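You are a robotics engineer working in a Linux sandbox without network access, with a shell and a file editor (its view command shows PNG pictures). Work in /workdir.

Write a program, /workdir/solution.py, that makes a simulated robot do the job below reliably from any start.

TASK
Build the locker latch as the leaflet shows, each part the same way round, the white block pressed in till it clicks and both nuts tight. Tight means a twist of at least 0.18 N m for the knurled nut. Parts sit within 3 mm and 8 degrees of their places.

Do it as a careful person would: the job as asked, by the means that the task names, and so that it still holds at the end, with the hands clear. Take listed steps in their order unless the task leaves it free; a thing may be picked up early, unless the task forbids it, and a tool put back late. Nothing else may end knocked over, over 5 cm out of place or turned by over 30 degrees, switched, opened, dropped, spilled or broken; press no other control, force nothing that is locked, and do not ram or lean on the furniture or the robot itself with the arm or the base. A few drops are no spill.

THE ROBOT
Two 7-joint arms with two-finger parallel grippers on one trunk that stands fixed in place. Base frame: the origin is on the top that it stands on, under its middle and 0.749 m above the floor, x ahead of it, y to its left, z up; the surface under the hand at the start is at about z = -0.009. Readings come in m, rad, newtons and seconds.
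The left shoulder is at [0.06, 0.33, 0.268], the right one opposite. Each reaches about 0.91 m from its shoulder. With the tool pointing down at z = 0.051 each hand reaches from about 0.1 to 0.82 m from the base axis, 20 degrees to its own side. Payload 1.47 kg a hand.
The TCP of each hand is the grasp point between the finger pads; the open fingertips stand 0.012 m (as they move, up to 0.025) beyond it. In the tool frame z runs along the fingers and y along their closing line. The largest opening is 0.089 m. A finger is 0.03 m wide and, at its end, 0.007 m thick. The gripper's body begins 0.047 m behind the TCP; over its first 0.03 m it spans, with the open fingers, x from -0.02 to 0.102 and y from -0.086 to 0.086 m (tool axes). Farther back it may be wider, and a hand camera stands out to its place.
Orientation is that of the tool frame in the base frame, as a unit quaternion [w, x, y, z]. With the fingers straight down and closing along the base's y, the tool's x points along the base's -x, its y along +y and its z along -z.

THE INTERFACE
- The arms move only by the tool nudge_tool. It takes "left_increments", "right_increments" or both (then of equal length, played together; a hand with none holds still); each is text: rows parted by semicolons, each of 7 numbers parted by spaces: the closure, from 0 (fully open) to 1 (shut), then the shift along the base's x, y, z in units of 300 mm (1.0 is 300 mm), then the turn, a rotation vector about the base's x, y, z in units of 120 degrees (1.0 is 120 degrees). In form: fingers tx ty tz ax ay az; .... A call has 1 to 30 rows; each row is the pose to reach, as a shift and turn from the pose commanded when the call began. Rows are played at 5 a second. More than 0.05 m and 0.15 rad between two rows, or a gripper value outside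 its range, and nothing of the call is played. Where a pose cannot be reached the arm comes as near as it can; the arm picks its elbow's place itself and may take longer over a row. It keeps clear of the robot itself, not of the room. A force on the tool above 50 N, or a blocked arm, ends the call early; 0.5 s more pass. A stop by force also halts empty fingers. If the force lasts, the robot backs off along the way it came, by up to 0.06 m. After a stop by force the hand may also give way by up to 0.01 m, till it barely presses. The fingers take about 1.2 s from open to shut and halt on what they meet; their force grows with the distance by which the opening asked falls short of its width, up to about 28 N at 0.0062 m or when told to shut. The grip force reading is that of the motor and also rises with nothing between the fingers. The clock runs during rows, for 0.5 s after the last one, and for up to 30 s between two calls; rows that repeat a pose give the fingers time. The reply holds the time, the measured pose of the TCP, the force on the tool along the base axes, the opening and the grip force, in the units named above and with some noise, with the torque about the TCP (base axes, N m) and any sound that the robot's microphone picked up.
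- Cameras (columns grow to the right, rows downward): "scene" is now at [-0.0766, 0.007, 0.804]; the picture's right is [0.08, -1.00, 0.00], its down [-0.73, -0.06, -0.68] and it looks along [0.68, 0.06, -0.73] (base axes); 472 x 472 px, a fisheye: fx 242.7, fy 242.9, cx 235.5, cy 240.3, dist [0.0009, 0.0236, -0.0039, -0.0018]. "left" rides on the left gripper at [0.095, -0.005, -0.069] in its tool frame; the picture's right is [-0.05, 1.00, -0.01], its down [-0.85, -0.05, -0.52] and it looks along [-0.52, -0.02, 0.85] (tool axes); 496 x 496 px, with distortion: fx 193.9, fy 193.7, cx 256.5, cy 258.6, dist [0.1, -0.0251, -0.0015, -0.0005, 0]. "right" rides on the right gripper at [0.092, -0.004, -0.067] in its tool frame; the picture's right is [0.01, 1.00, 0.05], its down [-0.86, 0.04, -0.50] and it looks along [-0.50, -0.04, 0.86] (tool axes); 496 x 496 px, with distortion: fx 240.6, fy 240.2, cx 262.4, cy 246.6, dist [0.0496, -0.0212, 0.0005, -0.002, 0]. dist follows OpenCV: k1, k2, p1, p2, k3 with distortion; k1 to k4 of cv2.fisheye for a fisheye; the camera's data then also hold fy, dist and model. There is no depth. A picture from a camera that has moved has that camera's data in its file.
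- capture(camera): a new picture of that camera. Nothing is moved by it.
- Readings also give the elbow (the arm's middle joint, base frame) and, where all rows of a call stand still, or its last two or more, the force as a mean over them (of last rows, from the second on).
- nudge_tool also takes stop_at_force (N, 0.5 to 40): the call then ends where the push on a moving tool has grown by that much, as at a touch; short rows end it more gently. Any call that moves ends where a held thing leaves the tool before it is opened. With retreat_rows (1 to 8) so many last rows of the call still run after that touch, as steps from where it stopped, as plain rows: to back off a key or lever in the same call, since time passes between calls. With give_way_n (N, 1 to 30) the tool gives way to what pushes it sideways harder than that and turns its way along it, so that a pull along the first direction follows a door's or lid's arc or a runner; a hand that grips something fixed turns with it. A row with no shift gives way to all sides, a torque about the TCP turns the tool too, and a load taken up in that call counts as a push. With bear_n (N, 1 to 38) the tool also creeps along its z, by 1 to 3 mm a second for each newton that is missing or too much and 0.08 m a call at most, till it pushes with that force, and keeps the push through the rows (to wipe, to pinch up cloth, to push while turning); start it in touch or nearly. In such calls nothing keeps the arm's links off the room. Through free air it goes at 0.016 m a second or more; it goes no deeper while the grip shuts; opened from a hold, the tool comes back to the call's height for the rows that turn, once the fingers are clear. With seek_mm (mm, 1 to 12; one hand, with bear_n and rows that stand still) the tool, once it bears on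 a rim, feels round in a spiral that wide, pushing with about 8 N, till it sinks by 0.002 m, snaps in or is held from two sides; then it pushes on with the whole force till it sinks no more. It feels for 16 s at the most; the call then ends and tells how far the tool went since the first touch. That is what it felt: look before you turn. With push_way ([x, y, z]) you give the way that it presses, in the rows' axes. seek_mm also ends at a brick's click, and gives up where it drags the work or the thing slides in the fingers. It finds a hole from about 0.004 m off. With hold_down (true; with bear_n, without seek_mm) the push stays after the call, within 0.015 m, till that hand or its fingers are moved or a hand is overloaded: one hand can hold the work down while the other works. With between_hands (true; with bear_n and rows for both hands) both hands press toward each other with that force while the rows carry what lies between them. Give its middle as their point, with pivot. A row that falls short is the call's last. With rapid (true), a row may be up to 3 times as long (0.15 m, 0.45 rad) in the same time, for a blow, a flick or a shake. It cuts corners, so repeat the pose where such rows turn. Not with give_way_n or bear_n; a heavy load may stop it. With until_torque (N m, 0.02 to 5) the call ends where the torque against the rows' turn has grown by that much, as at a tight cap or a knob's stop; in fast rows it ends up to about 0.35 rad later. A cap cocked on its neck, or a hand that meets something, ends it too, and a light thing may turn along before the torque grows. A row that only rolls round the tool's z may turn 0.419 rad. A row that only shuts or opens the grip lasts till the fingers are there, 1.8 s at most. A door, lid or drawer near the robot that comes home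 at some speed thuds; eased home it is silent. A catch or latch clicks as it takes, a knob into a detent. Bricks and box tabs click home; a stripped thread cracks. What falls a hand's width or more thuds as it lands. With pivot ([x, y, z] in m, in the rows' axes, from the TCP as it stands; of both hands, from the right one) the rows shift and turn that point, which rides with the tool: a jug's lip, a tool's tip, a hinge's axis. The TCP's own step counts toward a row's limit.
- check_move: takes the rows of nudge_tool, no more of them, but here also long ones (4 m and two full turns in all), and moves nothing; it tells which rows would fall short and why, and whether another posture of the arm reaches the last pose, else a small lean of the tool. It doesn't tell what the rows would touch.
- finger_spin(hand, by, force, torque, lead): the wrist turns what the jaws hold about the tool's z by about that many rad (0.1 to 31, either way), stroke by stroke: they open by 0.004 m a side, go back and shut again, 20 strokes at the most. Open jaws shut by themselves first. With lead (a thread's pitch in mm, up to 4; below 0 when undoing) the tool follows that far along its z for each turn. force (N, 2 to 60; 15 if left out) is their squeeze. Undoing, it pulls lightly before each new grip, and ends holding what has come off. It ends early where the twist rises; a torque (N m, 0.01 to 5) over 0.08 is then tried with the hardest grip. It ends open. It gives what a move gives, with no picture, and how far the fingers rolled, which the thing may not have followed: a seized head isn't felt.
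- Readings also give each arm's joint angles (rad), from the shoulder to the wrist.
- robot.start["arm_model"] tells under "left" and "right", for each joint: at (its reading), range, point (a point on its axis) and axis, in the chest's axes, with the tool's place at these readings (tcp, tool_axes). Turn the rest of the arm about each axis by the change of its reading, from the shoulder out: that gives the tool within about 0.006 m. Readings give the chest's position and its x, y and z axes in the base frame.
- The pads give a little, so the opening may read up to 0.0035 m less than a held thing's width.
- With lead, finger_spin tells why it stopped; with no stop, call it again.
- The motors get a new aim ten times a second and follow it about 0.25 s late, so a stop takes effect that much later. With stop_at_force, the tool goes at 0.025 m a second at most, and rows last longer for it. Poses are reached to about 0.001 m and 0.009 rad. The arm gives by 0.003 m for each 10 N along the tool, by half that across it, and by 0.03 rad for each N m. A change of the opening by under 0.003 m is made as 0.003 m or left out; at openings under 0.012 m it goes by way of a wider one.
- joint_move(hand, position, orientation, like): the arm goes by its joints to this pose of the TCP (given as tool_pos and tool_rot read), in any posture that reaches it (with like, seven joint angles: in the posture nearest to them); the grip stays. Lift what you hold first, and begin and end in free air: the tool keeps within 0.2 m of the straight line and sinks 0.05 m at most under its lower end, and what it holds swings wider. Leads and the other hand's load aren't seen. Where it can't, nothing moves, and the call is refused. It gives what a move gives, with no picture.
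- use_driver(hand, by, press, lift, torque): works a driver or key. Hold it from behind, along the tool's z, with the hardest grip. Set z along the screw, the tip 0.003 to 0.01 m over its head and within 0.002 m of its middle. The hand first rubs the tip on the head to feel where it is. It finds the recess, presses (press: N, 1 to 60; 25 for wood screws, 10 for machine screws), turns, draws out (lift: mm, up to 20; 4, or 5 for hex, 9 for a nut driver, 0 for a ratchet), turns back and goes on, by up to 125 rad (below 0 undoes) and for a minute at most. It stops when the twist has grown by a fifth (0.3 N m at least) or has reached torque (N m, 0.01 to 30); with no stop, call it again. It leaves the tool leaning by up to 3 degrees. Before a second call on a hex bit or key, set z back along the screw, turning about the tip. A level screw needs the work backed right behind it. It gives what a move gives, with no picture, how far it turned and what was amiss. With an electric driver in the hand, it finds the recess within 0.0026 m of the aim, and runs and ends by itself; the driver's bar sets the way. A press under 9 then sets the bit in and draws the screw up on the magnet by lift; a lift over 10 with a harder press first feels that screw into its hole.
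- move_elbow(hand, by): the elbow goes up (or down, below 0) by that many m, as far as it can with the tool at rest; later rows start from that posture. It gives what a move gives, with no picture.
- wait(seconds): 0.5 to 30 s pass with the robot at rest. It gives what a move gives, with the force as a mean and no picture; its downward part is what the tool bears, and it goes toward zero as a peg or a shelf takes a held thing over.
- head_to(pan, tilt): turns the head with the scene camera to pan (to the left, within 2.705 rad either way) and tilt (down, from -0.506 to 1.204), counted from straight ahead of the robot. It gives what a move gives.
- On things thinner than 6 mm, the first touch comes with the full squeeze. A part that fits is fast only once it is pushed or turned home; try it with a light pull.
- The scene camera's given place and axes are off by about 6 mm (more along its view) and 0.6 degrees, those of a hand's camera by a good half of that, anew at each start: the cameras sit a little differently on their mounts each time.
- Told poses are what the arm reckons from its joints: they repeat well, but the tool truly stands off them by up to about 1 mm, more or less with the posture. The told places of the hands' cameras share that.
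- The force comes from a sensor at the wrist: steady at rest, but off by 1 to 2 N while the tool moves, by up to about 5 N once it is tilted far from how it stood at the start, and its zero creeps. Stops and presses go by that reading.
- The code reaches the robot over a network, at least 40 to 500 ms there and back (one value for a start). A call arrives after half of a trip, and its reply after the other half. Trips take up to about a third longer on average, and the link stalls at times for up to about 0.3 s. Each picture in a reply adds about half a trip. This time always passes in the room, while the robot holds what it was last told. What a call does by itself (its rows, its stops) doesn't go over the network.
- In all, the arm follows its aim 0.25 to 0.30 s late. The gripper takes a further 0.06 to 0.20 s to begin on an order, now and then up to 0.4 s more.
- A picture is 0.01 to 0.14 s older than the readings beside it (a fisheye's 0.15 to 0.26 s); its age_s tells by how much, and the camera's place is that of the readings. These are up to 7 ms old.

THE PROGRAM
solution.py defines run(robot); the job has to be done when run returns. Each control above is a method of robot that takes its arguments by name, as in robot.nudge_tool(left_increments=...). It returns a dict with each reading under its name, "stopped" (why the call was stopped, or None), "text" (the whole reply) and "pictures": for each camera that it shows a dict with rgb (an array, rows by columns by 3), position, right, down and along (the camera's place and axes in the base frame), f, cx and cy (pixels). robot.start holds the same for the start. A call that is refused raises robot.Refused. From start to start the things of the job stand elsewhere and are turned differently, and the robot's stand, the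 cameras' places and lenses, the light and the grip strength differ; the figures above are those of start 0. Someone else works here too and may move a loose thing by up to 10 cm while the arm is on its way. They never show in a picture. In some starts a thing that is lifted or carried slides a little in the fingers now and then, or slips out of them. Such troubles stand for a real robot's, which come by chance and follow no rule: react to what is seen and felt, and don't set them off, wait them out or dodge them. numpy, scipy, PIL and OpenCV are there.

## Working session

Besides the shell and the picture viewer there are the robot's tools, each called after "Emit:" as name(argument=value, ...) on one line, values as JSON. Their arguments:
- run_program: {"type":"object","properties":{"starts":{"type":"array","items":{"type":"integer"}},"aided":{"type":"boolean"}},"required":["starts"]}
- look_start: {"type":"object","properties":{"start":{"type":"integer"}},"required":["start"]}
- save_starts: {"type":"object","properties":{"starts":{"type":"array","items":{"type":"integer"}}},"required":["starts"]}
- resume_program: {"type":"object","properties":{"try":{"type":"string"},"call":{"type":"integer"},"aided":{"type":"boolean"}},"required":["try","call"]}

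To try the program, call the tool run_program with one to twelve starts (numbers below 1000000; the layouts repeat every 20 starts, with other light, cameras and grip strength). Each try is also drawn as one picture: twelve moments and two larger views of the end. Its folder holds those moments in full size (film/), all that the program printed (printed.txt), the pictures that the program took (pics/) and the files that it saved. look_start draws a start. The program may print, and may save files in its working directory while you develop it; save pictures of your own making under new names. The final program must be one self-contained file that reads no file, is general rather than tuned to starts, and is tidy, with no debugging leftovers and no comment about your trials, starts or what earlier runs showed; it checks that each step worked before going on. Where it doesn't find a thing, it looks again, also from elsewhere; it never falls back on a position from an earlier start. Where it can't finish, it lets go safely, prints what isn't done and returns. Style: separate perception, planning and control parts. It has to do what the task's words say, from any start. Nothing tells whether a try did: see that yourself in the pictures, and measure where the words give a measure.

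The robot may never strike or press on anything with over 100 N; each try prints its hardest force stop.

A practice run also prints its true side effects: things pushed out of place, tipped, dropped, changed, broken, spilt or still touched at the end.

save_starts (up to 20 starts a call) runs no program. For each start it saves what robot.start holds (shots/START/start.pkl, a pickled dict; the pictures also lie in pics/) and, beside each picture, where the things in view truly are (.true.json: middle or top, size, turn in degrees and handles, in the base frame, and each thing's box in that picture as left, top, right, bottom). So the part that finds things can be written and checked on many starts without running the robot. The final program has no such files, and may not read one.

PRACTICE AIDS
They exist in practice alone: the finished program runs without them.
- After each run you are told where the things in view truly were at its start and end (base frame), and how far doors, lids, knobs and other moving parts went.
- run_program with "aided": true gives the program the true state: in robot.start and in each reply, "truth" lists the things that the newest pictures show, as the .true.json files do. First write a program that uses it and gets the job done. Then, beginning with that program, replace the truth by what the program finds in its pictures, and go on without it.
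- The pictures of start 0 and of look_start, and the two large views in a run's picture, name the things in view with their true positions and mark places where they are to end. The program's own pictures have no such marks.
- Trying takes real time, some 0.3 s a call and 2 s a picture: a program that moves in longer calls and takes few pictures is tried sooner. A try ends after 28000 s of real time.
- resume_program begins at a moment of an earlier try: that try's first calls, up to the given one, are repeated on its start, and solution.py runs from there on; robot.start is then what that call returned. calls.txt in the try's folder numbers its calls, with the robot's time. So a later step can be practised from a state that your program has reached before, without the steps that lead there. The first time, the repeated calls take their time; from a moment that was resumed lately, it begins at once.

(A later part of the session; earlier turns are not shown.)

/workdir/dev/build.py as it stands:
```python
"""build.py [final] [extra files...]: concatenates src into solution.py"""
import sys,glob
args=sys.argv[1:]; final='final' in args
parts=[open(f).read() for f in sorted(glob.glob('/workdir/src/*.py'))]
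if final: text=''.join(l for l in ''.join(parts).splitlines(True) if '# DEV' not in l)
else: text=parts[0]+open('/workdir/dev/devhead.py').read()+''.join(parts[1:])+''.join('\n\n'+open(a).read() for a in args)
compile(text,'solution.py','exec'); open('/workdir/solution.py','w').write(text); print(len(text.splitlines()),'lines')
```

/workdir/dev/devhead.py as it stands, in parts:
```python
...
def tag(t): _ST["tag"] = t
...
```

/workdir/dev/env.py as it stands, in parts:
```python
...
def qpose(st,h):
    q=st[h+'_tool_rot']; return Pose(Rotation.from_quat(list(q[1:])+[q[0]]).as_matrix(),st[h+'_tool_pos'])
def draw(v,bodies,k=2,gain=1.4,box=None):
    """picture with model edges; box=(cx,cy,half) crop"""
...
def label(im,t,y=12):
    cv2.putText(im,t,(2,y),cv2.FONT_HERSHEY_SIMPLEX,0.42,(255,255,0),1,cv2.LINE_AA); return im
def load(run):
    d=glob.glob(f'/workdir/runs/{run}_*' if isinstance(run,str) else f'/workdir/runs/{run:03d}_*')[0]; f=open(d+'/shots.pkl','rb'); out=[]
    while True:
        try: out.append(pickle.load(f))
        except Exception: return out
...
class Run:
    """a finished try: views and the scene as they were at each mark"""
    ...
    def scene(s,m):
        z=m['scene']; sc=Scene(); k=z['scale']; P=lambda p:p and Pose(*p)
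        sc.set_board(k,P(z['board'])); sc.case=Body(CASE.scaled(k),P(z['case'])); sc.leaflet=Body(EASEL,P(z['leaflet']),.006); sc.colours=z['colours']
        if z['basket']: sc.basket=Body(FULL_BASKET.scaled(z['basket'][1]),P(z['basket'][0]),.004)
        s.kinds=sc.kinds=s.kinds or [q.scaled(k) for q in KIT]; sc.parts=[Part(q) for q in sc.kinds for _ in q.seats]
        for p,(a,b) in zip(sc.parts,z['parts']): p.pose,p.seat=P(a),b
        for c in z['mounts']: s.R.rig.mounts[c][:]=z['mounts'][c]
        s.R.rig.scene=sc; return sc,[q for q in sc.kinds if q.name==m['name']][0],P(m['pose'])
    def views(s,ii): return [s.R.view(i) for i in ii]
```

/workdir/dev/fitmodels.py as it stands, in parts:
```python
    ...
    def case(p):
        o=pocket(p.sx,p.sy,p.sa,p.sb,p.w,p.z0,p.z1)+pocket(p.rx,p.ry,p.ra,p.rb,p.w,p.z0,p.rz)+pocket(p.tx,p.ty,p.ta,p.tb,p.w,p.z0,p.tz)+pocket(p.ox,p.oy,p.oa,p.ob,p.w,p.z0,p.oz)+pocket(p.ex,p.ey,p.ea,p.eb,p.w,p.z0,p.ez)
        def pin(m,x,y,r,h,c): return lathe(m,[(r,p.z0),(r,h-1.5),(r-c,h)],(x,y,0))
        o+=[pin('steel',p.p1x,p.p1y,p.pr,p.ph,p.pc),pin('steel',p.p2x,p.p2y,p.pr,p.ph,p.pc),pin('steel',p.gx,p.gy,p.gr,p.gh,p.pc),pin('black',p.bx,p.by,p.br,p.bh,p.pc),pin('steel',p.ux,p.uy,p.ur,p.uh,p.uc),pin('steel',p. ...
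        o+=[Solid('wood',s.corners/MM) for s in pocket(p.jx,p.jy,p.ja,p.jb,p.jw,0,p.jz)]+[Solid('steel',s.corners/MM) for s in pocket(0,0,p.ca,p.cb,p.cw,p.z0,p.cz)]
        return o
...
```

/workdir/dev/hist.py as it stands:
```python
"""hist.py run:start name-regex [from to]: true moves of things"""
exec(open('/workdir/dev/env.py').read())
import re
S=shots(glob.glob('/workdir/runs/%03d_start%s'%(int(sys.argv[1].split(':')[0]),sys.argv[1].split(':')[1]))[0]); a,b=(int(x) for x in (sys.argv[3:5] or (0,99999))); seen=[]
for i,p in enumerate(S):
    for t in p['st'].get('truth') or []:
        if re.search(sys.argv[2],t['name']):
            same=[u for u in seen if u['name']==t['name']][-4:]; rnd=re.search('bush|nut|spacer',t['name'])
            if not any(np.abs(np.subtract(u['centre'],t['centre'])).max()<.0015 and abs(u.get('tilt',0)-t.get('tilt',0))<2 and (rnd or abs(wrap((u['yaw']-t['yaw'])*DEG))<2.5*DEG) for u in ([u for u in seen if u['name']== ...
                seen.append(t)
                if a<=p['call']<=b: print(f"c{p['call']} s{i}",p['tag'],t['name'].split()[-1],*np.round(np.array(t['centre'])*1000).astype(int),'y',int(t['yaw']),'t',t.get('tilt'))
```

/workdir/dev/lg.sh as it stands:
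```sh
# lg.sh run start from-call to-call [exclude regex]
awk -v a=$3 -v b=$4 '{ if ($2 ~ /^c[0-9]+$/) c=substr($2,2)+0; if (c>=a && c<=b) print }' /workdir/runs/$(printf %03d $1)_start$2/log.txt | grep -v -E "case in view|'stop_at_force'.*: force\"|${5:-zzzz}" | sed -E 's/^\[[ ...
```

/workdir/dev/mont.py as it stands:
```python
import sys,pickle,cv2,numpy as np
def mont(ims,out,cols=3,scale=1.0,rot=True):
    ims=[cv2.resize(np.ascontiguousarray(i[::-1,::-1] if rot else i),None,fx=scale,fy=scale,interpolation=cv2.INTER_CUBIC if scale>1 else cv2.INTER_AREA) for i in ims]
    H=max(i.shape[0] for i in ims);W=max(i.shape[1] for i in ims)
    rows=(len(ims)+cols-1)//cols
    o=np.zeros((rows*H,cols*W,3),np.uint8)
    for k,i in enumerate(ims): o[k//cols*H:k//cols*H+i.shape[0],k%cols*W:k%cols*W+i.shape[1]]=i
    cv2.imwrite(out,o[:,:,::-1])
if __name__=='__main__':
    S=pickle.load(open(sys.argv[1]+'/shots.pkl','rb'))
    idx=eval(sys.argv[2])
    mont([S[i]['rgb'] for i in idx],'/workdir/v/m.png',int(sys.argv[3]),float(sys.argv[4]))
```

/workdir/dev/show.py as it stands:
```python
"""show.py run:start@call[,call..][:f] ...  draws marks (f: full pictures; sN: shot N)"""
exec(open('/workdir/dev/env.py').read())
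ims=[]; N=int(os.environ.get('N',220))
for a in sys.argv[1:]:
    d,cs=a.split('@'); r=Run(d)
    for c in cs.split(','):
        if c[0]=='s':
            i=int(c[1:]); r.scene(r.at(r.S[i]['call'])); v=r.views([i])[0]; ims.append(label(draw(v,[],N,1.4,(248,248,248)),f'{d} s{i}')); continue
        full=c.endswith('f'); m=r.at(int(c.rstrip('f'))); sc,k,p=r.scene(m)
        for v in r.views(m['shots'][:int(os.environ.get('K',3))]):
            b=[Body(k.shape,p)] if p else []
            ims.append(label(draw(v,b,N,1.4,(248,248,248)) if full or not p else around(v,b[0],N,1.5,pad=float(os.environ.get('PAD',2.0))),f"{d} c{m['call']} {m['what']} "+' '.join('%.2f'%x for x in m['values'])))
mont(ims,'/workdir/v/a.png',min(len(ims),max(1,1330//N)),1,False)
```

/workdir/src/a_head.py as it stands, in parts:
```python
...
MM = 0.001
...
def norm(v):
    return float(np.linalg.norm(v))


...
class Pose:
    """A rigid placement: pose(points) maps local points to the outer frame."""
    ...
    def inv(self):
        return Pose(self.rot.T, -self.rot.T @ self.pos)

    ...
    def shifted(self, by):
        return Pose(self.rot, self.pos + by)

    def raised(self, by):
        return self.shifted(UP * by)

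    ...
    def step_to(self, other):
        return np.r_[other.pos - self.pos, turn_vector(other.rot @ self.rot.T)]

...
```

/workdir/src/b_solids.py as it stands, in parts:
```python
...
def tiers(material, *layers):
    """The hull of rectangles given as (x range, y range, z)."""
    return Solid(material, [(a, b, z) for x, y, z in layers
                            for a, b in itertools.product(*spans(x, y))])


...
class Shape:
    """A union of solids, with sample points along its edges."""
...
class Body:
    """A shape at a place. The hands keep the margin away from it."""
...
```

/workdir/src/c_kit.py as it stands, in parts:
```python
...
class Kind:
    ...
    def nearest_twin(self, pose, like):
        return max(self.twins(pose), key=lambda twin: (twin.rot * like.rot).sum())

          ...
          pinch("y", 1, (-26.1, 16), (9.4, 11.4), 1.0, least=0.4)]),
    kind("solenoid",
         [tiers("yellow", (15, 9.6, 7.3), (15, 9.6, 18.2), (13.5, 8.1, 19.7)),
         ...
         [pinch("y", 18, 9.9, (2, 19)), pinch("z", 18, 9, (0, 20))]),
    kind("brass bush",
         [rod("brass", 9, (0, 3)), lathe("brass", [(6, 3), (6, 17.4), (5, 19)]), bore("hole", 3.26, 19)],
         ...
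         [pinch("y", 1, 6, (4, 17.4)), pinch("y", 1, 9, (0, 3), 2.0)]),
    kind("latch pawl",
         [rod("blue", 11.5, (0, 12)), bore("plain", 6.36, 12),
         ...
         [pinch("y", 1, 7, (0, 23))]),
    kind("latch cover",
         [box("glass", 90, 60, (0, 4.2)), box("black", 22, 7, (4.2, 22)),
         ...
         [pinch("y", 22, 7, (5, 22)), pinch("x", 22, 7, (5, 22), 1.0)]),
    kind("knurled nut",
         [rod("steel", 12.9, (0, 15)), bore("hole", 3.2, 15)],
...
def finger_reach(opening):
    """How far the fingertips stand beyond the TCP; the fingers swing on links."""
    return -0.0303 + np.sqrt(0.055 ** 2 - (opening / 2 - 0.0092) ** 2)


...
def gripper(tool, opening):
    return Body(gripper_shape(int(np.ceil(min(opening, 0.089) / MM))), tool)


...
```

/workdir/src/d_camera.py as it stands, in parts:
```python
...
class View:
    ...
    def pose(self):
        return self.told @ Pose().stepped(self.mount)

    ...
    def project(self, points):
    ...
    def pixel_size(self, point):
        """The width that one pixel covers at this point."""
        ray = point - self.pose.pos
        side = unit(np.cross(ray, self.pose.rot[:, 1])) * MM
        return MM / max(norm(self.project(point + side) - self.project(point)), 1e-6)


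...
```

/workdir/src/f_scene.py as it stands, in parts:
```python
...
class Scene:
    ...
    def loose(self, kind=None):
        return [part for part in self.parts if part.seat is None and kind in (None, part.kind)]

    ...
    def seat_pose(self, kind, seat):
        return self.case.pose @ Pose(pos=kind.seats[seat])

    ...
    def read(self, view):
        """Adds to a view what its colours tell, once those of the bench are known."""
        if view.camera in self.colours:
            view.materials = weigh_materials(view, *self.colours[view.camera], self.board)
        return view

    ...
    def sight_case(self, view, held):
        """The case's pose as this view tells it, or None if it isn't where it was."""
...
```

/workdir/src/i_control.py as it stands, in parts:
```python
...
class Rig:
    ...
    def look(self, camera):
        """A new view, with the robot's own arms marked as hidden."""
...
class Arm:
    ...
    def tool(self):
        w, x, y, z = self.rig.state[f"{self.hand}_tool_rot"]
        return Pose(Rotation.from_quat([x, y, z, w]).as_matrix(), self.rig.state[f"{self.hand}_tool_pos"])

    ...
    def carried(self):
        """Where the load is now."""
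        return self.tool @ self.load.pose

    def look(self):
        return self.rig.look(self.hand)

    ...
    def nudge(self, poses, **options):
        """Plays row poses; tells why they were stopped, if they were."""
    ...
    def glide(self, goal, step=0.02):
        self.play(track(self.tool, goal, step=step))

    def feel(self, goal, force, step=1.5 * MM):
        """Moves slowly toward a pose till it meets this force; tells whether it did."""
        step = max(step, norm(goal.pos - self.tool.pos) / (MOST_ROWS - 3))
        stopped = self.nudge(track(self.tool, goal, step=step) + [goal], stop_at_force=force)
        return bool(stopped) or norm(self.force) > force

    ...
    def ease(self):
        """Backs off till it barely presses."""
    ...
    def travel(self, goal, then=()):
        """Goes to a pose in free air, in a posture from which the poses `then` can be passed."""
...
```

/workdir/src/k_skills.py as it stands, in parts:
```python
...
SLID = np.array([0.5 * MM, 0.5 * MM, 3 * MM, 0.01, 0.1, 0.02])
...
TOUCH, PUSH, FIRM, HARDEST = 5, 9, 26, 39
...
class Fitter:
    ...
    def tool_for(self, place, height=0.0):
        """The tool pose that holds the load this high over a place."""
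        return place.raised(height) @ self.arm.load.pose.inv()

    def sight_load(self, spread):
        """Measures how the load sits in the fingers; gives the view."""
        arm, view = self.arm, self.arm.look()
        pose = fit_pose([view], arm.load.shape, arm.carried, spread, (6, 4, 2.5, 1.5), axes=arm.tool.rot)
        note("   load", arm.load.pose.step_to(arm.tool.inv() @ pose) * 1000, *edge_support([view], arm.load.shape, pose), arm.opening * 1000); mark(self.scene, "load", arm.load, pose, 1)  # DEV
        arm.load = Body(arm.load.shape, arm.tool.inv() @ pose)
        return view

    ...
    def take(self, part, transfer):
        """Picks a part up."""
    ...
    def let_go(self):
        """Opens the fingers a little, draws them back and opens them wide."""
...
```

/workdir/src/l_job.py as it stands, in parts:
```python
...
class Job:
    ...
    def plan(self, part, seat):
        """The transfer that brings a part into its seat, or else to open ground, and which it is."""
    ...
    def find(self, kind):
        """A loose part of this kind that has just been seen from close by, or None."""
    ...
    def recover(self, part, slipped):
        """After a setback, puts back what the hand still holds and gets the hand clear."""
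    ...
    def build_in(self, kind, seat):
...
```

```bash
cd /workdir && W=110 bash dev/lg.sh 20 8 755 850 'drift' | cut -d' ' -f1,3- | awk 'NR<30 || /rock|pressed|eased/ || NR%4==0'
```

```text
c755 load [0.08 0.09 0.02 -0.51 2.12 0.76] 0.8578 237.4 23.1
c760 load [-0.04 -0.11 0.68 2.57 5.24 -7.32] 0.8959 231.2 22.8
c760 case [1.46 0.27 0.09 -0.14 1.29 -1.3 ] 0.8125 1105
c761 lower 17.42 [0.63 -0.22 17.47 1.25 1.72 2.2 ] [0. 0. -0.2] False
c762 lower 12.42 [0.09 -0.09 12.34 2.51 3.27 2.19] [0.2 -0.1 -0.4] False
c763 lower 7.711 [0.43 0.08 11.17 1.25 1.72 2.2 ] [-0.2 -0.2 0.8] True
c764 bear [289.1 -85.2 54.3] [-0.9 -0.7 3.4]
c765 bear [289. -85. 54.2] [0.2 -1.3 5.5]
c766 bear [289.1 -84.9 54.2] [-0.8 -2.3 8.4]
c767 bear [289.1 -84.9 54.2] [-1.1 -1. 8.5]
c768 bear [289.2 -84.8 54.1] [-2.2 -1.5 11. ]
c778 check latch claw 1.608 1.398 0.9226 [1.51 0.65 11.94 -14.28 -9.32 -4.86]
c782 touch [0.1 0.45 10.62 3.66 -1.61 -0.94] [-0.3 -0.2 0.3]
c783 bear [291.9 -106.6 63.1] [-0.9 -0.7 3.2]
c784 bear [291.8 -106.5 63.1] [-0.1 -1.7 5.1]
c785 bear [292.1 -106.5 63. ] [-1.3 -2.9 8.6]
c786 bear [292.3 -106.4 62.7] [-2.7 -2.3 12.7]
c787 bear [292.6 -106.2 62. ] [-3.7 -2.5 15.1]
c788 bear [292.5 -106.1 62. ] [-2.3 -3.7 15.9]
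c789 bear [292.5 -106.2 61.9] [-3.5 -2.6 18.2]
c790 bear [292.8 -105.5 60.8] [-1. -0.6 18.7]
c791 bear [293.8 -104.9 61. ] [-1. -0.3 20.9]
c792 bear [293.8 -104.8 59.6] [-1.5 -0.2 21.3]
c793 bear [293.8 -104.8 59.6] [-1.4 -0.2 21.2]
c794 bear [293.8 -104.9 59. ] [-1.6 -0.4 21.7]
c795 bear [292.8 -105.4 56.8] [-0.2 -1.7 20.7]
c796 bear [293.1 -104.9 56. ] [-0.9 -2.4 22.4]
c797 bear [293. -104.8 55.3] [-1.3 -0.7 21.5]
c798 bear [293.3 -104.8 54.5] [-1.4 -1.3 22.5]
c801 bear [293.4 -104.7 54. ] [-3.2 -2.7 28.2]
c805 bear [293.3 -104.6 53.6] [-3.2 -3.5 36.2]
c809 bear [292.8 -105. 51.9] [-2.3 -2.6 38.5]
c810 pressed [1.2 2.15 -0.68 8.01 -16.61 0.89] [-3. -3.7 41.5] [-6.97 -7.31 -15.76]
c812 eased [8.1 9.85 15.42 8.81 -14.78 0.89] [0. 0. -0.3] True
c816 bear [299.4 -97.3 63.5] [0.1 0. 0. ]
c820 bear [299.5 -97.1 58.8] [0. 0.4 2. ]
c824 bear [299.7 -96.7 58.6] [-3.2 -1.3 14.6]
c828 bear [299.9 -96.5 58.5] [-4.8 -2.9 25.1]
c830 rock [299.8 -96.4 58.5] [-3.6 -3.7 26.5]
c831 rock [299.9 -96.3 58.5] [-2.7 -3.2 26.1]
c832 rock [299.9 -96.3 58.5] [-2.8 -2.7 25.4]
c836 bear [299.8 -96.3 58.4] [-3.6 -4.9 36.3]
c837 pressed [8.1 10.75 5.92 1.93 -20.49 -0.94] [-4.1 -5.3 39.1] [-4.7 -3.86 -14.6 ]
c839 eased [7.8 10.35 6.22 6.17 -15.8 -0.94] [0.1 -0.1 1.3] False
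c840 bear [299.5 -96.6 58.7] [-0.8 -0.4 3.4]
c844 bear [299.8 -96.3 58.5] [-4. -2.9 17.1]
c848 bear [299.8 -96.2 58.5] [-3.6 -4.7 26.8]
c849 rock [299.9 -96.3 58.5] [-3.8 -2.9 24.9]
```

```bash
cd /workdir && W=120 bash dev/lg.sh 20 8 935 1046 'drift|bear' | cut -d' ' -f1,3-; python3 dev/hist.py 20:8 'spacer|case' 0 1200
```

```text
c935 inspect spacer [233.41 -292.22 9.69] 1.24 0.647
c935 transfer spacer seat left 0.9472 13.49 [-0. 0. 36.85] [0. -0. -1.] [0. 0. -1.]
c937 > check_move {} {'left hand would fall short': 'row 4, 5, 6, 7 (row 4: the arm would meet the other arm; short
c938 > check_move {} {'left hand would fall short': 'row 4, 5, 6, 7 (row 4: the arm would meet the other arm; short
c938 swing left False [1.16 0.86 0.07 1.28 0.08 0.93 -1.02] [1.3 0.78 0. 1.39 -0. 0.97 -0.8 ]
c941 > joint_move {'hand': 'left', 'position': array([0.28, -0.04, 0.18])} {}
c944 hover 1.293 [1.06 -0.95 0. 0. -0. 0.68]
c946 at grip [0.08 0.37 -0.05 2.54 3.71 1.05] [-0.1 -0.1 0.2]
c947 closed 13.5 13.49 [0.1 0. -0.1]
c948 load [-0.71 -1.13 -0.06 -1.69 7.41 0.06] 0.8574 96.49 13.5
c952 load [0.1 0.21 0.63 -0.23 6.45 -0.07] 0.8245 94.31 13.5
c952 case [0.65 -0.85 1.21 5.47 3.43 -1.77] 0.6694 2687
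c953 lower 38.24 [-0. -0.21 38.03 -2.41 -2.81 3.15] [-0.2 -0.1 0.1] False
c954 lower 33.24 [0.5 0.01 34.03 -1.6 -0.03 -5.76] [0. 0.9 2.1] False
c955 lower 2 [0.6 0.28 2.03 -2.39 -2.74 -5.78] [2.2 1.3 0.8] False
c956 lower -2 [0.59 0.35 -0.96 2.07 -2.61 -1.3 ] [0.9 0.4 0.6] True
c965 check spacer 1.243 0 0.7873 [1.07 -0.87 2.05 17.54 -19.32 -9.54]
c975 check spacer 0.9835 0 0.5874 [0.45 -0.98 2.7 12.13 7.98 5.3 ]
c984 inspect spacer [354.24 -54.45 24.94] 0.9927 0.781
c984 transfer spacer seat left 0.527 13.49 [-0. 0. 32.05] [-0.01 0. -1. ] [-0. 0. -1.]
c988 hover 1.064 [0.25 1.06 0.01 0. -0. 0.62]
c990 at grip [-0.42 -0.26 -0.09 -3.15 3.16 -2.18] [0. 0. -0.1]
c991 closed 12.3 13.49 [2.3 -0.1 0. ]
c992 load [1.51 0.08 0.06 -0.95 -1.21 0. ] 0.4636 92.96 12.3
c996 load [-0.06 0.18 0.17 -0.16 -5.51 -0.09] 0.4146 96.64 12.3
c996 case [-0.56 -0.28 -0.12 -1.09 0.53 7.07] 0.5565 1071
c997 lower 38.24 [0.28 -0.02 38.3 2.73 -0.88 -1. ] [-0.2 0. -0.1] False
c998 lower 33.24 [0.68 -0.32 38.3 2.73 -0.88 -1. ] [-0.2 0.1 0.4] True
c1007 load [-0.42 0.13 -0.57 0.21 -37.94 -0.05] 0.4078 100.3 12.3
c1007 case [-0.42 -1.69 -0.38 1.11 -1.41 5.43] 0.5839 967.5
c1008 lower 38.24 [0. -0.3 38.65 -4.17 3.34 0.74] [-0.4 0.4 1.9] False
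c1009 lower 33.24 [0. -0.3 38.65 -4.17 3.34 0.74] [0. 0.2 1.2] True
c1018 load [0.5 -0.08 0.81 -1.11 44.93 -0.2 ] 0.4806 94.33 12.3
c1018 case [-0.63 -1.33 -0.41 1.75 -0.86 4.26] 0.6144 989.9
c1019 lower 38.24 [0.28 -0.09 37.97 1.12 1.22 2.03] [-0.2 -0.4 -0.3] False
c1020 lower 33.24 [0.58 -0.59 37.87 1.12 1.22 2.03] [-0.1 -0.2 0.3] True
c1028 SETBACK spacer it doesn't go in
c1031 set down [0.85 -0.66 34.24 -3.42 -6.06 -5.61] [0.5 -1.8 -7.4]
c1046 inspect spacer [353.24 -53.41 61.45] 0.9963 0.7173
c1046 transfer spacer seat right 1.434 13.49 [-0. 0. 32.05] [0. 0.02 -1. ] [0. 0. -1.]
c8 s0 head spacer 349 -401 19 y 57 t 0
c8 s0 head case 326 -135 28 y -77 t 0
c17 s2 calib spacer 234 -292 8 y -32 t 0
c952 s171 above spacer 352 -53 71 y -35 t 1
c962 s172 close spacer 354 -54 23 y -36 t 0
c996 s182 above spacer 351 -56 69 y -39 t 1
c1004 s183 blocked spacer 352 -57 58 y -39 t 1
c1007 s184 above spacer 351 -56 66 y -39 t 1
c1015 s185 blocked spacer 351 -58 58 y -39 t 3
c1018 s186 above spacer 351 -58 66 y -39 t 4
c1026 s187 blocked spacer 352 -59 58 y -39 t 1
c1063 s193 above spacer 351 -54 68 y -38 t 1
c1077 s195 above spacer 353 -54 67 y -38 t 1
c1086 s196 blocked spacer 354 -54 23 y -39 t 2
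c1157 s213 above spacer 298 -216 71 y 50 t 0
c1167 s214 close spacer 299 -216 23 y 50 t 0
```

```bash
cd /workdir && N=260 PAD=2.2 python3 dev/show.py 20:8@948,952,988,992,996,1007,1018 20:0@1140,1150,1160; W=120 bash dev/lg.sh 20 0 1126 1175 'drift|bear' | cut -d' ' -f1,3-
```

```text
c1126 inspect spacer [369.83 185.35 16.65] 0.6887 0.471
c1126 transfer spacer seat left 0.7889 13.35 [-0. 0. 35.64] [0. -0. -1.] [-0. 0. -1.]
c1130 hover 0.9971 [1.36 2.36 0.01 0. 0. 0.15]
c1132 at grip [0.13 -0.08 -0.38 4.05 1.78 -1.15] [0.7 0.1 -0.1]
c1133 closed 12.7 13.35 [0.5 0.1 -0.2]
c1134 load [-0.31 -0.09 -0.05 -0.59 5.73 0.05] 0.6035 66.06 12.7
c1138 load [0.31 0.02 -0.94 0.29 30.02 -0. ] 0.8027 63.32 12.7
c1138 case [1.17 -0.1 -0.4 3.51 -1.76 -5.37] 0.6085 2470
c1139 lower 37.85 [-0.26 0.47 37.61 -2.11 -0.93 -0.81] [-0.1 -0.2 0.1] False
c1140 lower 32.85 [0.26 0.1 33.21 -3.95 -1.71 -0.85] [0. 0.3 0.2] False
c1141 lower 2 [0.36 0. 33.21 -3.95 -1.71 -0.85] [0.1 0.1 0.5] True
c1151 load [0.01 0.1 0.43 0.59 -3.97 -0.06] 0.7977 63.32 12.7
c1151 case [1.16 -0.18 -0.25 2.38 -1.87 -5.71] 0.6048 2544
c1152 lower 37.85 [-0.64 -0.16 37.8 1.48 -3.99 -0.44] [0.3 -0.2 0.4] False
c1153 lower 32.85 [-0.42 -0.32 33.5 -0.36 -4.78 -0.47] [0. -0.3 0.5] False
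c1154 lower 2 [-0.12 -0.52 32.8 -0.36 -4.78 -0.47] [-0.3 -0.5 0.9] True
c1162 load [-0.09 -0.08 0.37 -0.72 -13.12 0.07] 0.7896 63.21 12.7
c1162 case [1.09 -0.19 -0.42 2.03 -2.02 -5.68] 0.6 2513
c1163 lower 37.85 [0.06 0.31 37.69 1.58 -3.72 -0.52] [-0.1 -0.1 0. ] False
c1164 lower 32.85 [-0.13 0.26 32.99 0.27 4.43 -0.46] [0.1 -0.3 0. ] False
c1165 lower 2 [0.17 0.06 32.69 0.27 4.43 -0.46] [-0.1 -0.4 0.8] True
c1172 SETBACK spacer it doesn't go in
c1175 set down [0.77 -1.07 34.81 -3.08 -4.12 -1.12] [3.6 -0.6 -11.6]
```

View /workdir/v/a.png

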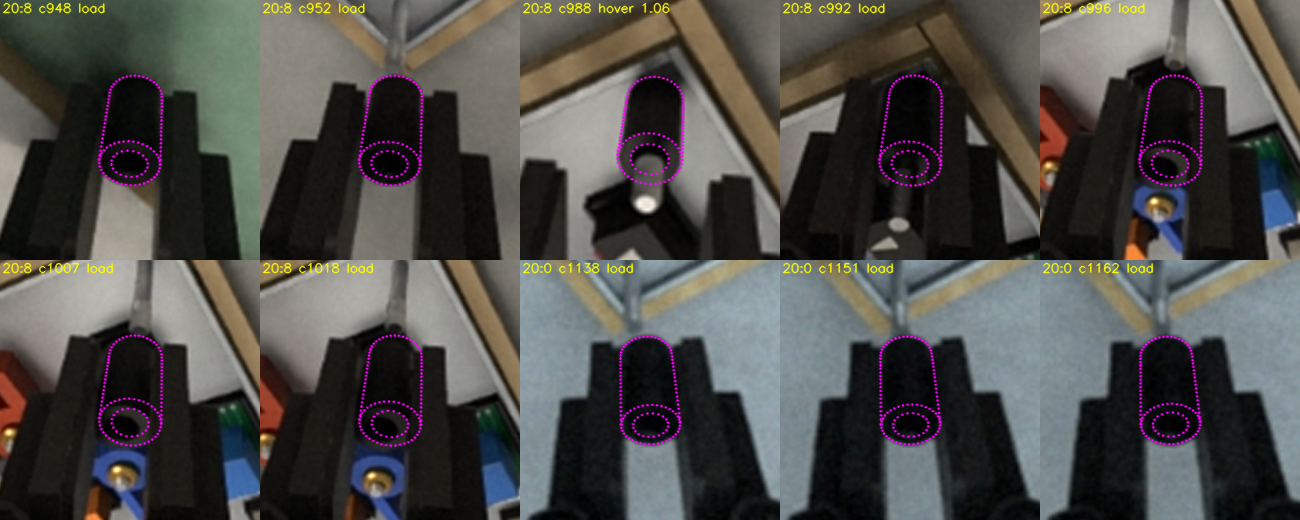

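```bash
cd /workdir && cat > dev/t_aim.py <<'E'
exec(open('/workdir/dev/env.py').read())
cv2.setNumThreads(1)
def note(*a): pass
rows=[]
for d in sys.argv[1:]:
    r=Run(d); out=[]
    for m in r.M:
        i=m['shots'][-1]
        if m['what']=='load' and r.S[i]['tag']=='above':
            sc,k,p=r.scene(m); v=r.views([i])[0]; tool=qpose(r.S[i]['st'],v.cam); C=sc.sight_case(v,Body(k.shape,p)) or sc.case.pose
            seat=min(k.seats,key=lambda s:norm(C(s)-p.pos)); S=k.nearest_twin(C@Pose(pos=seat),p); pred=p(k.shape.middle)-S(k.shape.middle)
            T=lambda j:[np.array(t['centre']) for t in r.S[j]['st']['truth'] if t['name']==k.name]
            now=[c for c in T(i) if norm(c-p(k.shape.middle))<.012]; fin=[c for j in range(i,min(i+40,len(r.S))) if r.S[j]['tag']=='close' for c in T(j) if norm(c-S(k.shape.middle))<.006]
            if now and fin:
                e=(now[0]-np.median(fin,axis=0)-pred)@tool.rot*1000; rows.append(e); out.append('%s %s%d %.1f,%.1f,%.1f'%(k.name.split()[-1][:4],v.cam[0],m['call'],*e))
    print(d,'; '.join(out))
print(np.mean(rows,0),np.std(rows,0))
E
python3 dev/t_aim.py 20:0 20:3 20:4 20:5 20:7 20:8 20:12 20:13 16:2 16:8
```

```text
20:0 sens l137 -1.2,-0.4,0.5; circ l173 -0.1,-0.1,0.0; bloc l279 -0.2,-0.2,0.4; ejec r417 0.5,0.2,0.1; sole l457 -3.2,0.9,1.0; bush r530 1.1,0.4,-0.4; bush l583 -1.4,-0.0,2.1; bush l593 -0.7,-0.2,1.7; bush l604 0.4,-3.1,1.5; bush l644 -0.4,1.8,-0.7; pawl l691 0.6,5.8,0.1; claw r929 2.6,0.1,1.4; spac l1085 0.3,0.0,-0.6; spac l1138 4.9,1.1,-2.1; spac l1151 4.9,1.0,-2.0; spac l1162 5.1,1.5,-2.5
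20:3 sens r130 -0.2,-0.7,-0.0; circ l172 0.5,-0.5,-0.4; bloc l308 -0.2,0.1,0.6; ejec r362 0.1,-0.1,1.0; sole l401 0.3,-0.1,-0.1; bush r440 0.0,-0.0,0.7; bush r474 -0.2,1.8,-1.2; claw l630 -0.3,0.8,1.0; spac r739 0.4,-0.3,1.8; spac r752 0.3,-0.6,-1.0; spac l792 0.3,0.2,0.1; spac l844 -0.2,0.0,0.2; spac r892 -0.5,0.1,0.3
20:4 sens r126 0.1,0.4,-0.5; circ r159 0.7,-0.5,-1.4; bloc l243 -0.1,-0.2,1.9
20:5 sens l137 0.0,0.3,-0.3; circ l170 -0.1,-0.3,0.1
20:7 sens l135 -0.3,0.5,0.5; circ l171 0.0,-0.1,-0.7; bloc r324 -0.7,0.7,0.9
20:8 sens r132 0.6,-0.4,-0.1; circ l199 0.6,0.2,-1.4; circ l244 -0.4,0.4,1.1; circ l290 -2.5,-0.6,2.5; circ l301 -2.6,-0.4,2.5; circ l313 -1.6,-1.1,1.9; circ r369 -2.0,0.5,1.8; circ r379 -1.4,0.6,0.5; bloc l444 0.0,0.1,-0.2; ejec r524 -0.5,-0.2,-0.1; sole r557 1.1,1.4,-1.6; bush r602 0.2,0.4,0.3; bush r636 0.2,-1.2,0.0; pawl r680 1.4,1.1,0.5; claw r760 0.2,-0.1,0.7; spac l952 0.6,0.9,-1.4; spac l996 -3.0,-3.0,2.6; spac l1007 -4.6,-1.5,3.2; spac l1018 -4.2,-2.0,2.5; spac r1063 -1.2,-0.7,1.8; spac r1077 -1.1,-0.5,2.2; spac r1089 -0.9,-0.5,1.6; spac r1157 0.5,-0.7,0.9; cove r1197 -0.6,-0.5,0.6; nut r1231 -0.3,-0.2,-0.1; nut r1291 -0.4,1.4,-0.5Traceback (most recent call last):
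  File "/workdir/dev/t_aim.py", line 8, in <module>
    i=m['shots'][-1]
      ~~~~~~~~~~^^^^
IndexError: list index out of range
```

```bash
cd /workdir && cat > /tmp/a.py <<'E'
exec(open('/workdir/dev/env.py').read())
ims=[]
for d,i in (('20:8',3),('20:3',4)):
    r=Run(d); r.scene(r.M[0]); v=r.views([i])[0]; tool=qpose(r.S[i]['st'],v.cam)
    g=gripper(tool,.0887)
    ims.append(label(draw(v,[],440,1.6,(248,248,248)),d+v.cam))
    for s in (-1,1):
        P=tool([0,s*.048,-0.005]); im=draw(v,[g],440,2.5,(*v.project(P[None])[0],.04/v.pixel_size(P))); ims.append(im)
mont(ims,'/workdir/v/a.png',3,1,False)
E
python3 /tmp/a.py
```

```text
(no output)
```

View /workdir/v/a.png

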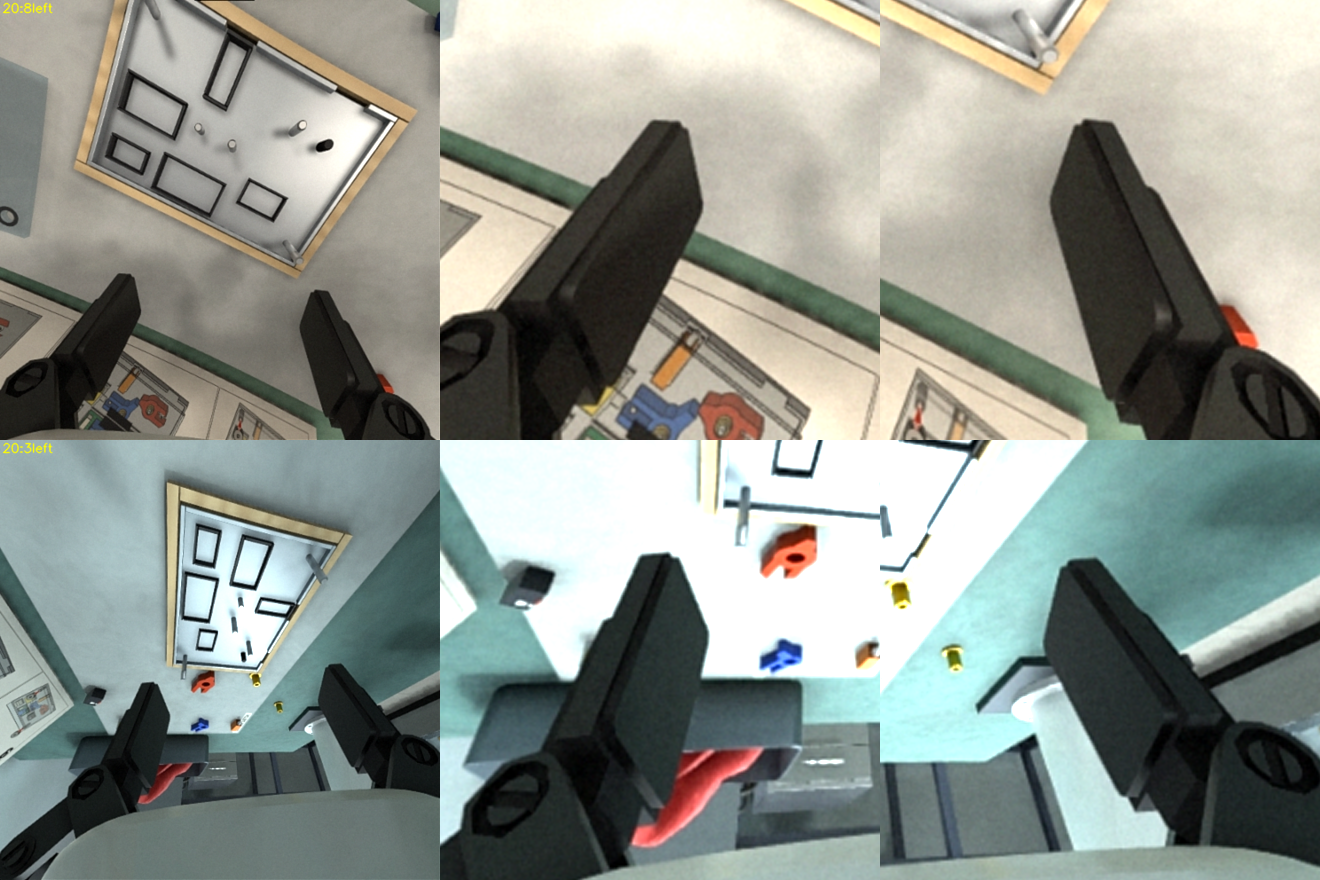

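```bash
cd /workdir && cat > dev/x_seek.py <<'E'
def experiment(job, kind):
    f, sc = job.fitter, job.scene
    def trials(kind, place, offsets):
        arm = job.rig.arm; seat = sc.case.pose.inv() @ place
        arm.travel(f.tool_for(place, kind.entry + 12 * MM), [f.tool_for(place, kind.drop)])
        for k, off in enumerate(offsets):
            tag("above"); view = f.sight_load(SLID)
            true = (sc.sight_case(view, Body(arm.load.shape, arm.carried)) or sc.case.pose) @ seat
            place = true.shifted(np.r_[off, 0] * MM)
            arm.feel(f.tool_for(place, kind.entry + 3 * MM), TOUCH, 2 * MM) or arm.feel(f.tool_for(place, kind.entry - 5 * MM), TOUCH, MM)
            note("X", kind.name, off, "entry", kind.entry * 1000, "touch", true.step_to(arm.carried)[:3] * 1000, arm.force)
            t = job.rig.state["t"]
            arm.nudge([arm.aim] * 2, bear_n=10, seek_mm=5, push_way=[0, 0, -1])
            note("X   sought", true.step_to(arm.carried) * 1000, arm.force, job.rig.state["t"] - t, arm.opening * 1000); tag("sought"); arm.look()
            if k == 0: note("TEXT", job.rig.state["text"][:100])
            arm.ease()
            note("X   eased", true.step_to(arm.carried)[:3] * 1000, arm.force, [(u["centre"], u.get("tilt")) for u in job.rig.state["truth"] if u["name"] == kind.name and norm(u["centre"] - place.pos) < .06])
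            if k < len(offsets) - 1:
                arm.glide(arm.tool.raised(place.pos[2] + kind.entry + 10 * MM - arm.carried.pos[2]), 4 * MM)
        f.let_go()
    trials(kind, sc.seat_pose(kind, 0), [(0, 0), (2.5, 0), (0, 2.5), (-2, -2), (0, -3)])
    p = sc.loose(kind)[0]; p.pose, p.seat = sc.seat_pose(kind, 0), 0
    for name, offsets in (("spacer", [(3, 0), (0, 4), (-3, -3), (0, -2)]), ("brass bush", [(2, 0), (0, 3.5), (-2, -2)]), ("latch pawl", [(2, 2)]), ("solenoid", [(3, 0), (0, 3)]), ("latch cover", [(3, 2), (-4, 0)]), ("knurled nut", [(2.5, 0)])):
        kind = [k for k in sc.kinds if k.name == name][0]
        try:
            part = job.find(kind); tr, direct = job.plan(part, 0); f.take(part, tr)
            trials(kind, tr.place.raised(-kind.drop), offsets); part.pose, part.seat = sc.seat_pose(kind, 0), 0
            if name == "spacer": job.build_in(kind, 1)
        except Setback as s:
            note("X SETBACK", s); job.recover(part, isinstance(s, Slip))
E
python3 dev/resume.py 20:8 290 dev/x_seek.py
```

```text
2531 lines
load relay circuit 290 [0, None, None, None, None, None, None, None, None, None, None, None, None, None]
```

Emit:
resume_program(try="020_start8", call=290, aided=true)

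```text
start 8: the program ran to its end; ended at 957 s after 314 calls; force stops 0; side effects: none; picture: runs/021_start8/film.png
truly, at the start (base frame, m): latch claw middle [0.414, 0.083, 0.014], turned 151.0 degrees; latch pawl middle [0.204, -0.061, 0.014], turned 50.0 degrees; solenoid middle [0.355, 0.23, 0.018], turned 47.0 degrees; door sensor middle [0.354, 0.176, 0.016], turned 142.0 degrees; door ejector middle [0.166, 0.179, 0.016], turned -169.0 degrees; relay circuit middle [0.251, 0.131, 0.017], turned -97.0 degrees; spacer middle [0.349, -0.401, 0.019], turned 57.0 degrees; latch cover middle [0.453, -0.314, 0.026], turned 108.0 degrees; terminal block middle [0.286, -0.399, 0.014], turned -147.0 degrees; knurled nut middle [0.47, -0.473, 0.015], turned 65.0 degrees; knurled nut middle [0.386, -0.436, 0.015], turned -175.0 degrees; leaflet middle [0.617, -0.08, 0.129], turned -79.0 degrees; latch kit board middle [0.359, -0.128, 0.006], turned -77.0 degrees; latch case middle [0.326, -0.135, 0.028], turned -77.0 degrees
truly, at the end (base frame, m): brass bush middle [0.326, -0.132, 0.021], turned -60.0 degrees; latch claw middle [0.414, 0.084, 0.014], turned 151.0 degrees; latch pawl middle [0.323, -0.142, 0.029], turned -77.0 degrees; solenoid middle [0.34, -0.186, 0.022], turned -77.0 degrees; door sensor middle [0.339, -0.092, 0.02], turned -77.0 degrees; door ejector middle [0.166, 0.179, 0.016], turned -169.0 degrees; relay circuit middle [0.367, -0.141, 0.021], turned -77.0 degrees; spacer middle [0.3, -0.215, 0.023], turned 70.0 degrees; spacer middle [0.353, -0.053, 0.023], turned -24.0 degrees; latch cover middle [0.325, -0.134, 0.045], turned 103.0 degrees; terminal block middle [0.286, -0.399, 0.014], turned -147.0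 degrees; knurled nut middle [0.353, -0.054, 0.05], turned 180.0 degrees; latch kit board middle [0.359, -0.127, 0.006], turned -77.0 degrees; latch case middle [0.326, -0.135, 0.028], turned -77.0 degrees; leaflet middle [0.617, -0.08, 0.129], turned -79.0 degrees; red t-shirt middle [0.302, 0.381, 0.034], its own corners (two of the hem, then the upper outer ends) [[0.235, 0.372, 0.002], [0.296, 0.379, 0.003], [0.356, 0.301, 0.006], [0.233, 0.429, 0.002]], the middle of its top edge [0.407, 0.38, 0.002], 18% lying open
```

```bash
cd /workdir; W=400 bash dev/lg.sh 21 8 0 9999 | grep -E "X |seek|SETB" | cut -d' ' -f3- | sed -E "s/> nudge_tool \{[^}]*\}/   /; s/'//g" | cut -c1-230
```

```text
X relay circuit (0, 0) entry 3.856 touch [0.15 -0.17 6.9 ] [-0.1 0.3 1.2]
    {the left tool went since the first touch: [0.0001, 0.0024, -0.005]}
X sought [1.05 1.52 1.69 7.24 -8.33 -0.26] [2.9 -4.2 5.6] 17.2 19.2
X eased [0.86 1.65 1.69] [3.7 -5. 2. ] [([0.366, -0.141, 0.021], 0)]
X relay circuit (2.5, 0) entry 3.856 touch [1.77 -0.63 4.12] [-0.7 0.2 0.7]
    {the left tool went since the first touch: [-0.0007, 0.0005, -0.0029]}
X sought [1.65 -0.46 1.25 -17.47 -8.06 -22.69] [0.2 -5.7 8. ] 17.2 19.2
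X eased [1.79 -0.41 1.15] [1.2 -6.4 3. ] [([0.367, -0.141, 0.021], 0)]
X relay circuit (0, 2.5) entry 3.856 touch [0.35 2.65 6.28] [0.1 -0.1 0.9]
    {stopped: stopped in row 2 (left hand): it sank and bears again, or is held from two sides; the commanded pose is now the measured one, the left tool went since the first touch: [0.0009, -0.002, -0.0054], stopped in row 2 (lef
X sought [1.5 -0.43 0.85 -22.56 -11.72 -13.49] [-0.5 -1.2 0.9] 12.6 19.2
X eased [1.5 -0.43 0.85] [-0.5 -1.2 0.9] [([0.366, -0.141, 0.021], 0)]
X relay circuit (-2, -2) entry 3.856 touch [-1.97 -2.09 6.48] [-0.1 0.1 0.9]
    {stopped: stopped in row 2 (left hand): it sank and bears again, or is held from two sides; the commanded pose is now the measured one, the left tool went since the first touch: [0.0038, 0.0026, -0.005], stopped in row 2 (left
X sought [2.24 0.03 1.28 2.34 -4.65 19.57] [0.3 0.1 0.7] 9.6 19.2
X eased [2.24 0.03 1.28] [0.3 0.1 0.7] [([0.367, -0.14, 0.021], 1)]
X relay circuit (0, -3) entry 3.856 touch [0.95 -4.32 6.78] [0.1 0.1 0.7]
    {the left tool went since the first touch: [-0.0001, 0.0013, -0.002]}
X sought [1.42 -4.01 4.43 -17.17 -9.21 18.15] [-1.8 -0.5 10.1] 17.2 19.2
X eased [1.33 -2.42 4.32] [-0.2 -1.7 4.4] [([0.368, -0.143, 0.025], 3)]
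X spacer (3, 0) entry 36.24 touch [3.22 -0.36 36.03] [-0.2 0.4 0.5]
    {stopped: stopped in row 2 (left hand): it sank and bears again, or is held from two sides; the commanded pose is now the measured one, the left tool went since the first touch: [-0.0031, 0.0004, -0.0358], stopped in row 2 (le
X sought [1.34 -0.81 0.15 -11.76 -13.3 -1.62] [0. 0.6 0.7] 5.9 13.2
X eased [1.34 -0.81 0.15] [0. 0.6 0.7] [([0.353, -0.054, 0.023], 0)]
X spacer (0, 4) entry 36.24 touch [0.47 3.57 35.7 ] [-0.2 0.4 1.1]
    {stopped: stopped in row 2 (left hand): it sank and bears again, or is held from two sides; the commanded pose is now the measured one, the left tool went since the first touch: [-0.0003, -0.0043, -0.0358], stopped in row 2 (l
X sought [0.75 -1.41 0.01 -5.34 -7.56 0.59] [-0.2 0.5 0.8] 7.8 13.2
X eased [0.75 -1.41 0.01] [-0.2 0.5 0.8] [([0.353, -0.054, 0.023], 0)]
X spacer (-3, -3) entry 36.24 touch [-2.14 -3.31 35.66] [0.1 -0.1 1. ]
    {stopped: stopped in row 2 (left hand): it sank and bears again, or is held from two sides; the commanded pose is now the measured one, the left tool went since the first touch: [0.0032, 0.0026, -0.0357], stopped in row 2 (lef
X sought [1.2 -1.68 -0. -10.34 -4.26 1. ] [0. 0. 1.3] 6.8 13.2
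X eased [1.2 -1.68 -0. ] [0. 0. 1.3] [([0.353, -0.054, 0.023], 0)]
X spacer (0, -2) entry 36.24 touch [0.39 -1.84 31.53] [0.6 0.6 0.1]
    {stopped: stopped in row 2 (left hand): it sank and bears again, or is held from two sides; the commanded pose is now the measured one, the left tool went since the first touch: [-0.0008, 0.0014, -0.0004], stopped in row 2 (le
X sought [0.68 -1.83 -0.79 -23.01 -13.79 -3.43] [0. 0.2 1.2] 10.1 13.2
X eased [0.68 -1.83 -0.79] [0. 0.2 1.2] [([0.352, -0.054, 0.023], 0)]
X brass bush (2, 0) entry 21.78 touch [2.21 0.39 21.58] [0. -0.4 0.6]
    {stopped: stopped in row 2 (right hand): it sank and bears again, or is held from two sides; the commanded pose is now the measured one, the right tool went since the first touch: [-0.0029, -0.0011, -0.0218], stopped in row 2 
X sought [0.04 -0.35 -0.21 -1.66 -8.17 0.39] [-0.5 0.2 1.6] 5.8 11.1
X eased [0.04 -0.35 -0.21] [-0.5 0.2 1.6] [([0.326, -0.133, 0.021], 0)]
X brass bush (0, 3.5) entry 21.78 touch [0.55 4.29 21.73] [0.1 0.4 0.2]
    {stopped: stopped in row 2 (right hand): it sank and bears again, or is held from two sides; the commanded pose is now the measured one, the right tool went since the first touch: [-0.0017, -0.0053, -0.0217], stopped in row 2 
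X sought [-0.21 -0.68 0.05 0.28 -9.78 -3.53] [-0.2 0.2 1.4] 7.1 11.1
X eased [-0.21 -0.68 0.05] [-0.2 0.2 1.4] [([0.325, -0.134, 0.021], 0)]
X brass bush (-2, -2) entry 21.78 touch [-1.28 -1.26 21.66] [-0.4 0.3 0.6]
    {stopped: stopped in row 2 (right hand): it sank and bears again, or is held from two sides; the commanded pose is now the measured one, the right tool went since the first touch: [-0.0005, 0.0008, -0.0005], stopped in row 2 (
X sought [-0.42 0.41 -0.12 -1.33 -9.67 2.96] [0.2 0.4 1.3] 9.7 11.1
X eased [-0.42 0.41 -0.12] [0.2 0.4 1.3] [([0.325, -0.133, 0.021], 0)]
X latch pawl (2, 2) entry 15.42 touch [2.31 1.44 14.43] [0.1 0.1 1.3]
    {stopped: stopped in row 2 (left hand): it sank and bears again, or is held from two sides; the commanded pose is now the measured one, the left tool went since the first touch: [-0.0029, -0.0007, -0.0056], stopped in row 2 (l
X sought [-0.63 1.92 8.93 16.01 -5.86 -1.26] [1.2 -0.2 1.5] 4.8 17.1
X eased [-0.63 1.92 8.93] [1.2 -0.2 1.5] [([0.322, -0.143, 0.031], 0)]
X solenoid (3, 0) entry 4.819 touch [1.96 -0.71 2.77] [-0.9 0. 1. ]
    {stopped: stopped in row 2 (left hand): it sank and bears again, or is held from two sides; the commanded pose is now the measured one, the left tool went since the first touch: [-0.0023, 0.0025, -0.0033], stopped in row 2 (le
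X sought [0.2 1. -0.85 -17.41 -13.94 0.65] [-0.2 -0.3 1.1] 9 19.2
X eased [0.2 1. -0.85] [-0.2 -0.3 1.1] [([0.339, -0.186, 0.022], 0)]
X solenoid (0, 3) entry 4.819 touch [0.23 1.69 2.26] [0.1 -2.7 3.1]
    {the left tool went since the first touch: [0.0019, -0.0014, -0.0001]}
X sought [1.87 -0.34 0.05 -2.98 10.69 7.24] [-7.9 0.6 8.6] 17.5 19.2
X eased [1.91 -0.39 0.05] [-5.2 -1.9 1.8] [([0.341, -0.187, 0.022], 1)]
X latch cover (3, 2) entry 14.07 touch [3.6 2.61 13.49] [-0.2 0.5 1. ]
    {stopped: stopped in row 2 (right hand): it sank and bears again, or is held from two sides; the commanded pose is now the measured one, the right tool went since the first touch: [-0.0047, -0.0021, -0.0124], stopped in row 2 
X sought [-0.37 1.47 1.31 16.23 -10.38 6.01] [-0.8 -0.5 2.1] 7.1 42
X eased [-0.37 1.47 1.31] [-0.8 -0.5 2.1] [([0.326, -0.134, 0.046], 1)]
X latch cover (-4, 0) entry 14.07 touch [-3.4 0.26 13.76] [0.4 0.4 1.2]
    {stopped: stopped in row 2 (right hand): it sank and bears again, or is held from two sides; the commanded pose is now the measured one, the right tool went since the first touch: [0.0013, 0.0001, -0.0129], stopped in row 2 (r
X sought [-1.23 0.68 0.86 -3.13 -7.08 1.54] [0.3 0.2 2.4] 5.6 42.3
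X eased [-1.23 0.68 0.86] [0.3 0.2 2.4] [([0.325, -0.134, 0.045], 0)]
X knurled nut (2.5, 0) entry 10.02 touch [2.47 0.43 9.71] [0.2 0.1 0.8]
    {stopped: stopped in row 2 (right hand): it sank and bears again, or is held from two sides; the commanded pose is now the measured one, the right tool went since the first touch: [-0.002, 0.0007, -0.0048], stopped in row 2 (r
X sought [0.55 1.05 5.11 -10.39 6.6 0.61] [0.3 0.5 0.8] 10.2 24.3
X eased [0.55 1.05 5.11] [0.3 0.5 0.8] [([0.353, -0.054, 0.05], 0)]
```

```bash
cd /workdir && cat > /tmp/a.py <<'E'
exec(open('/workdir/dev/env.py').read())
ims=[]
tip=finger_reach(.0887)/MM; print(tip)
P=Shape([tiers("plain",(13.3,(s*44.35,s*51.35),tip),(15,(s*44.35,s*51.35),tip-1.7),(15,(s*44.35,s*51.35),tip-38)) for s in (1,-1)])
for d,cam in (('20:5','right'),('20:3','right')):
    r=Run(d); r.scene(r.M[0]); i=[i for i,p in enumerate(r.S) if p['cam']==cam and p['tag']=='calib'][1]; v=r.views([i])[0]; tool=qpose(r.S[i]['st'],v.cam); print(r.S[i]['st'][cam+'_opening'])
    for s in (-1,1):
        Q=tool([0,s*.048,-0.003]); im=draw(v,[Body(P,tool)],560,2.8,(*v.project(Q[None])[0],.03/v.pixel_size(Q))); ims.append(im)
mont(ims,'/workdir/v/a.png',2,1,False)
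E
python3 /tmp/a.py; cat dev/t_cal.py
```

```text
12.002216253997846
0.0888
0.0887
exec(open('/workdir/dev/env.py').read())
sup=[]
def note(*a):
    if 'case in' in a[0]: sup.append(a[-1])
    else: print('  ',*a[2:])
CAL={}
for n in sorted(DATA):
    S=shots(DATA[n]); R=Replay(S); t=time.time(); V=[R.view(i) for i in range(len(S)) if S[i]['tag'] in('head','calib','survey')]; sup.clear()
    rough=spot_case(V[0]); sg=[(v,p) for v in V[1:] if norm(v.pose.pos-rough.pos)<0.34 and v.sees(v.project(rough(CASE.corners))).mean()>0.5 for p in [case_in_view(v,rough)] if p]
    k,P=calibrate(sg); T={t['name']:t for t in truths(S)}; C=T['latch case']
    print(n,len(sg),'sup %.2f %.2f'%(min(sup),max(sup)),'scale err %.4f'%(k-T['latch kit board']['size'][0]/.78),(P.pos-[*C['centre'][:2],C['foot_top_z'][0]])*1000,round(P.yaw/DEG-C['yaw'],1),round(time.time()-t),len(truths(S)))
    CAL[n]=(k,P.rot,P.pos,R.rig.mounts)
pickle.dump(CAL,open('/workdir/dev/cal.pkl','wb'))
```

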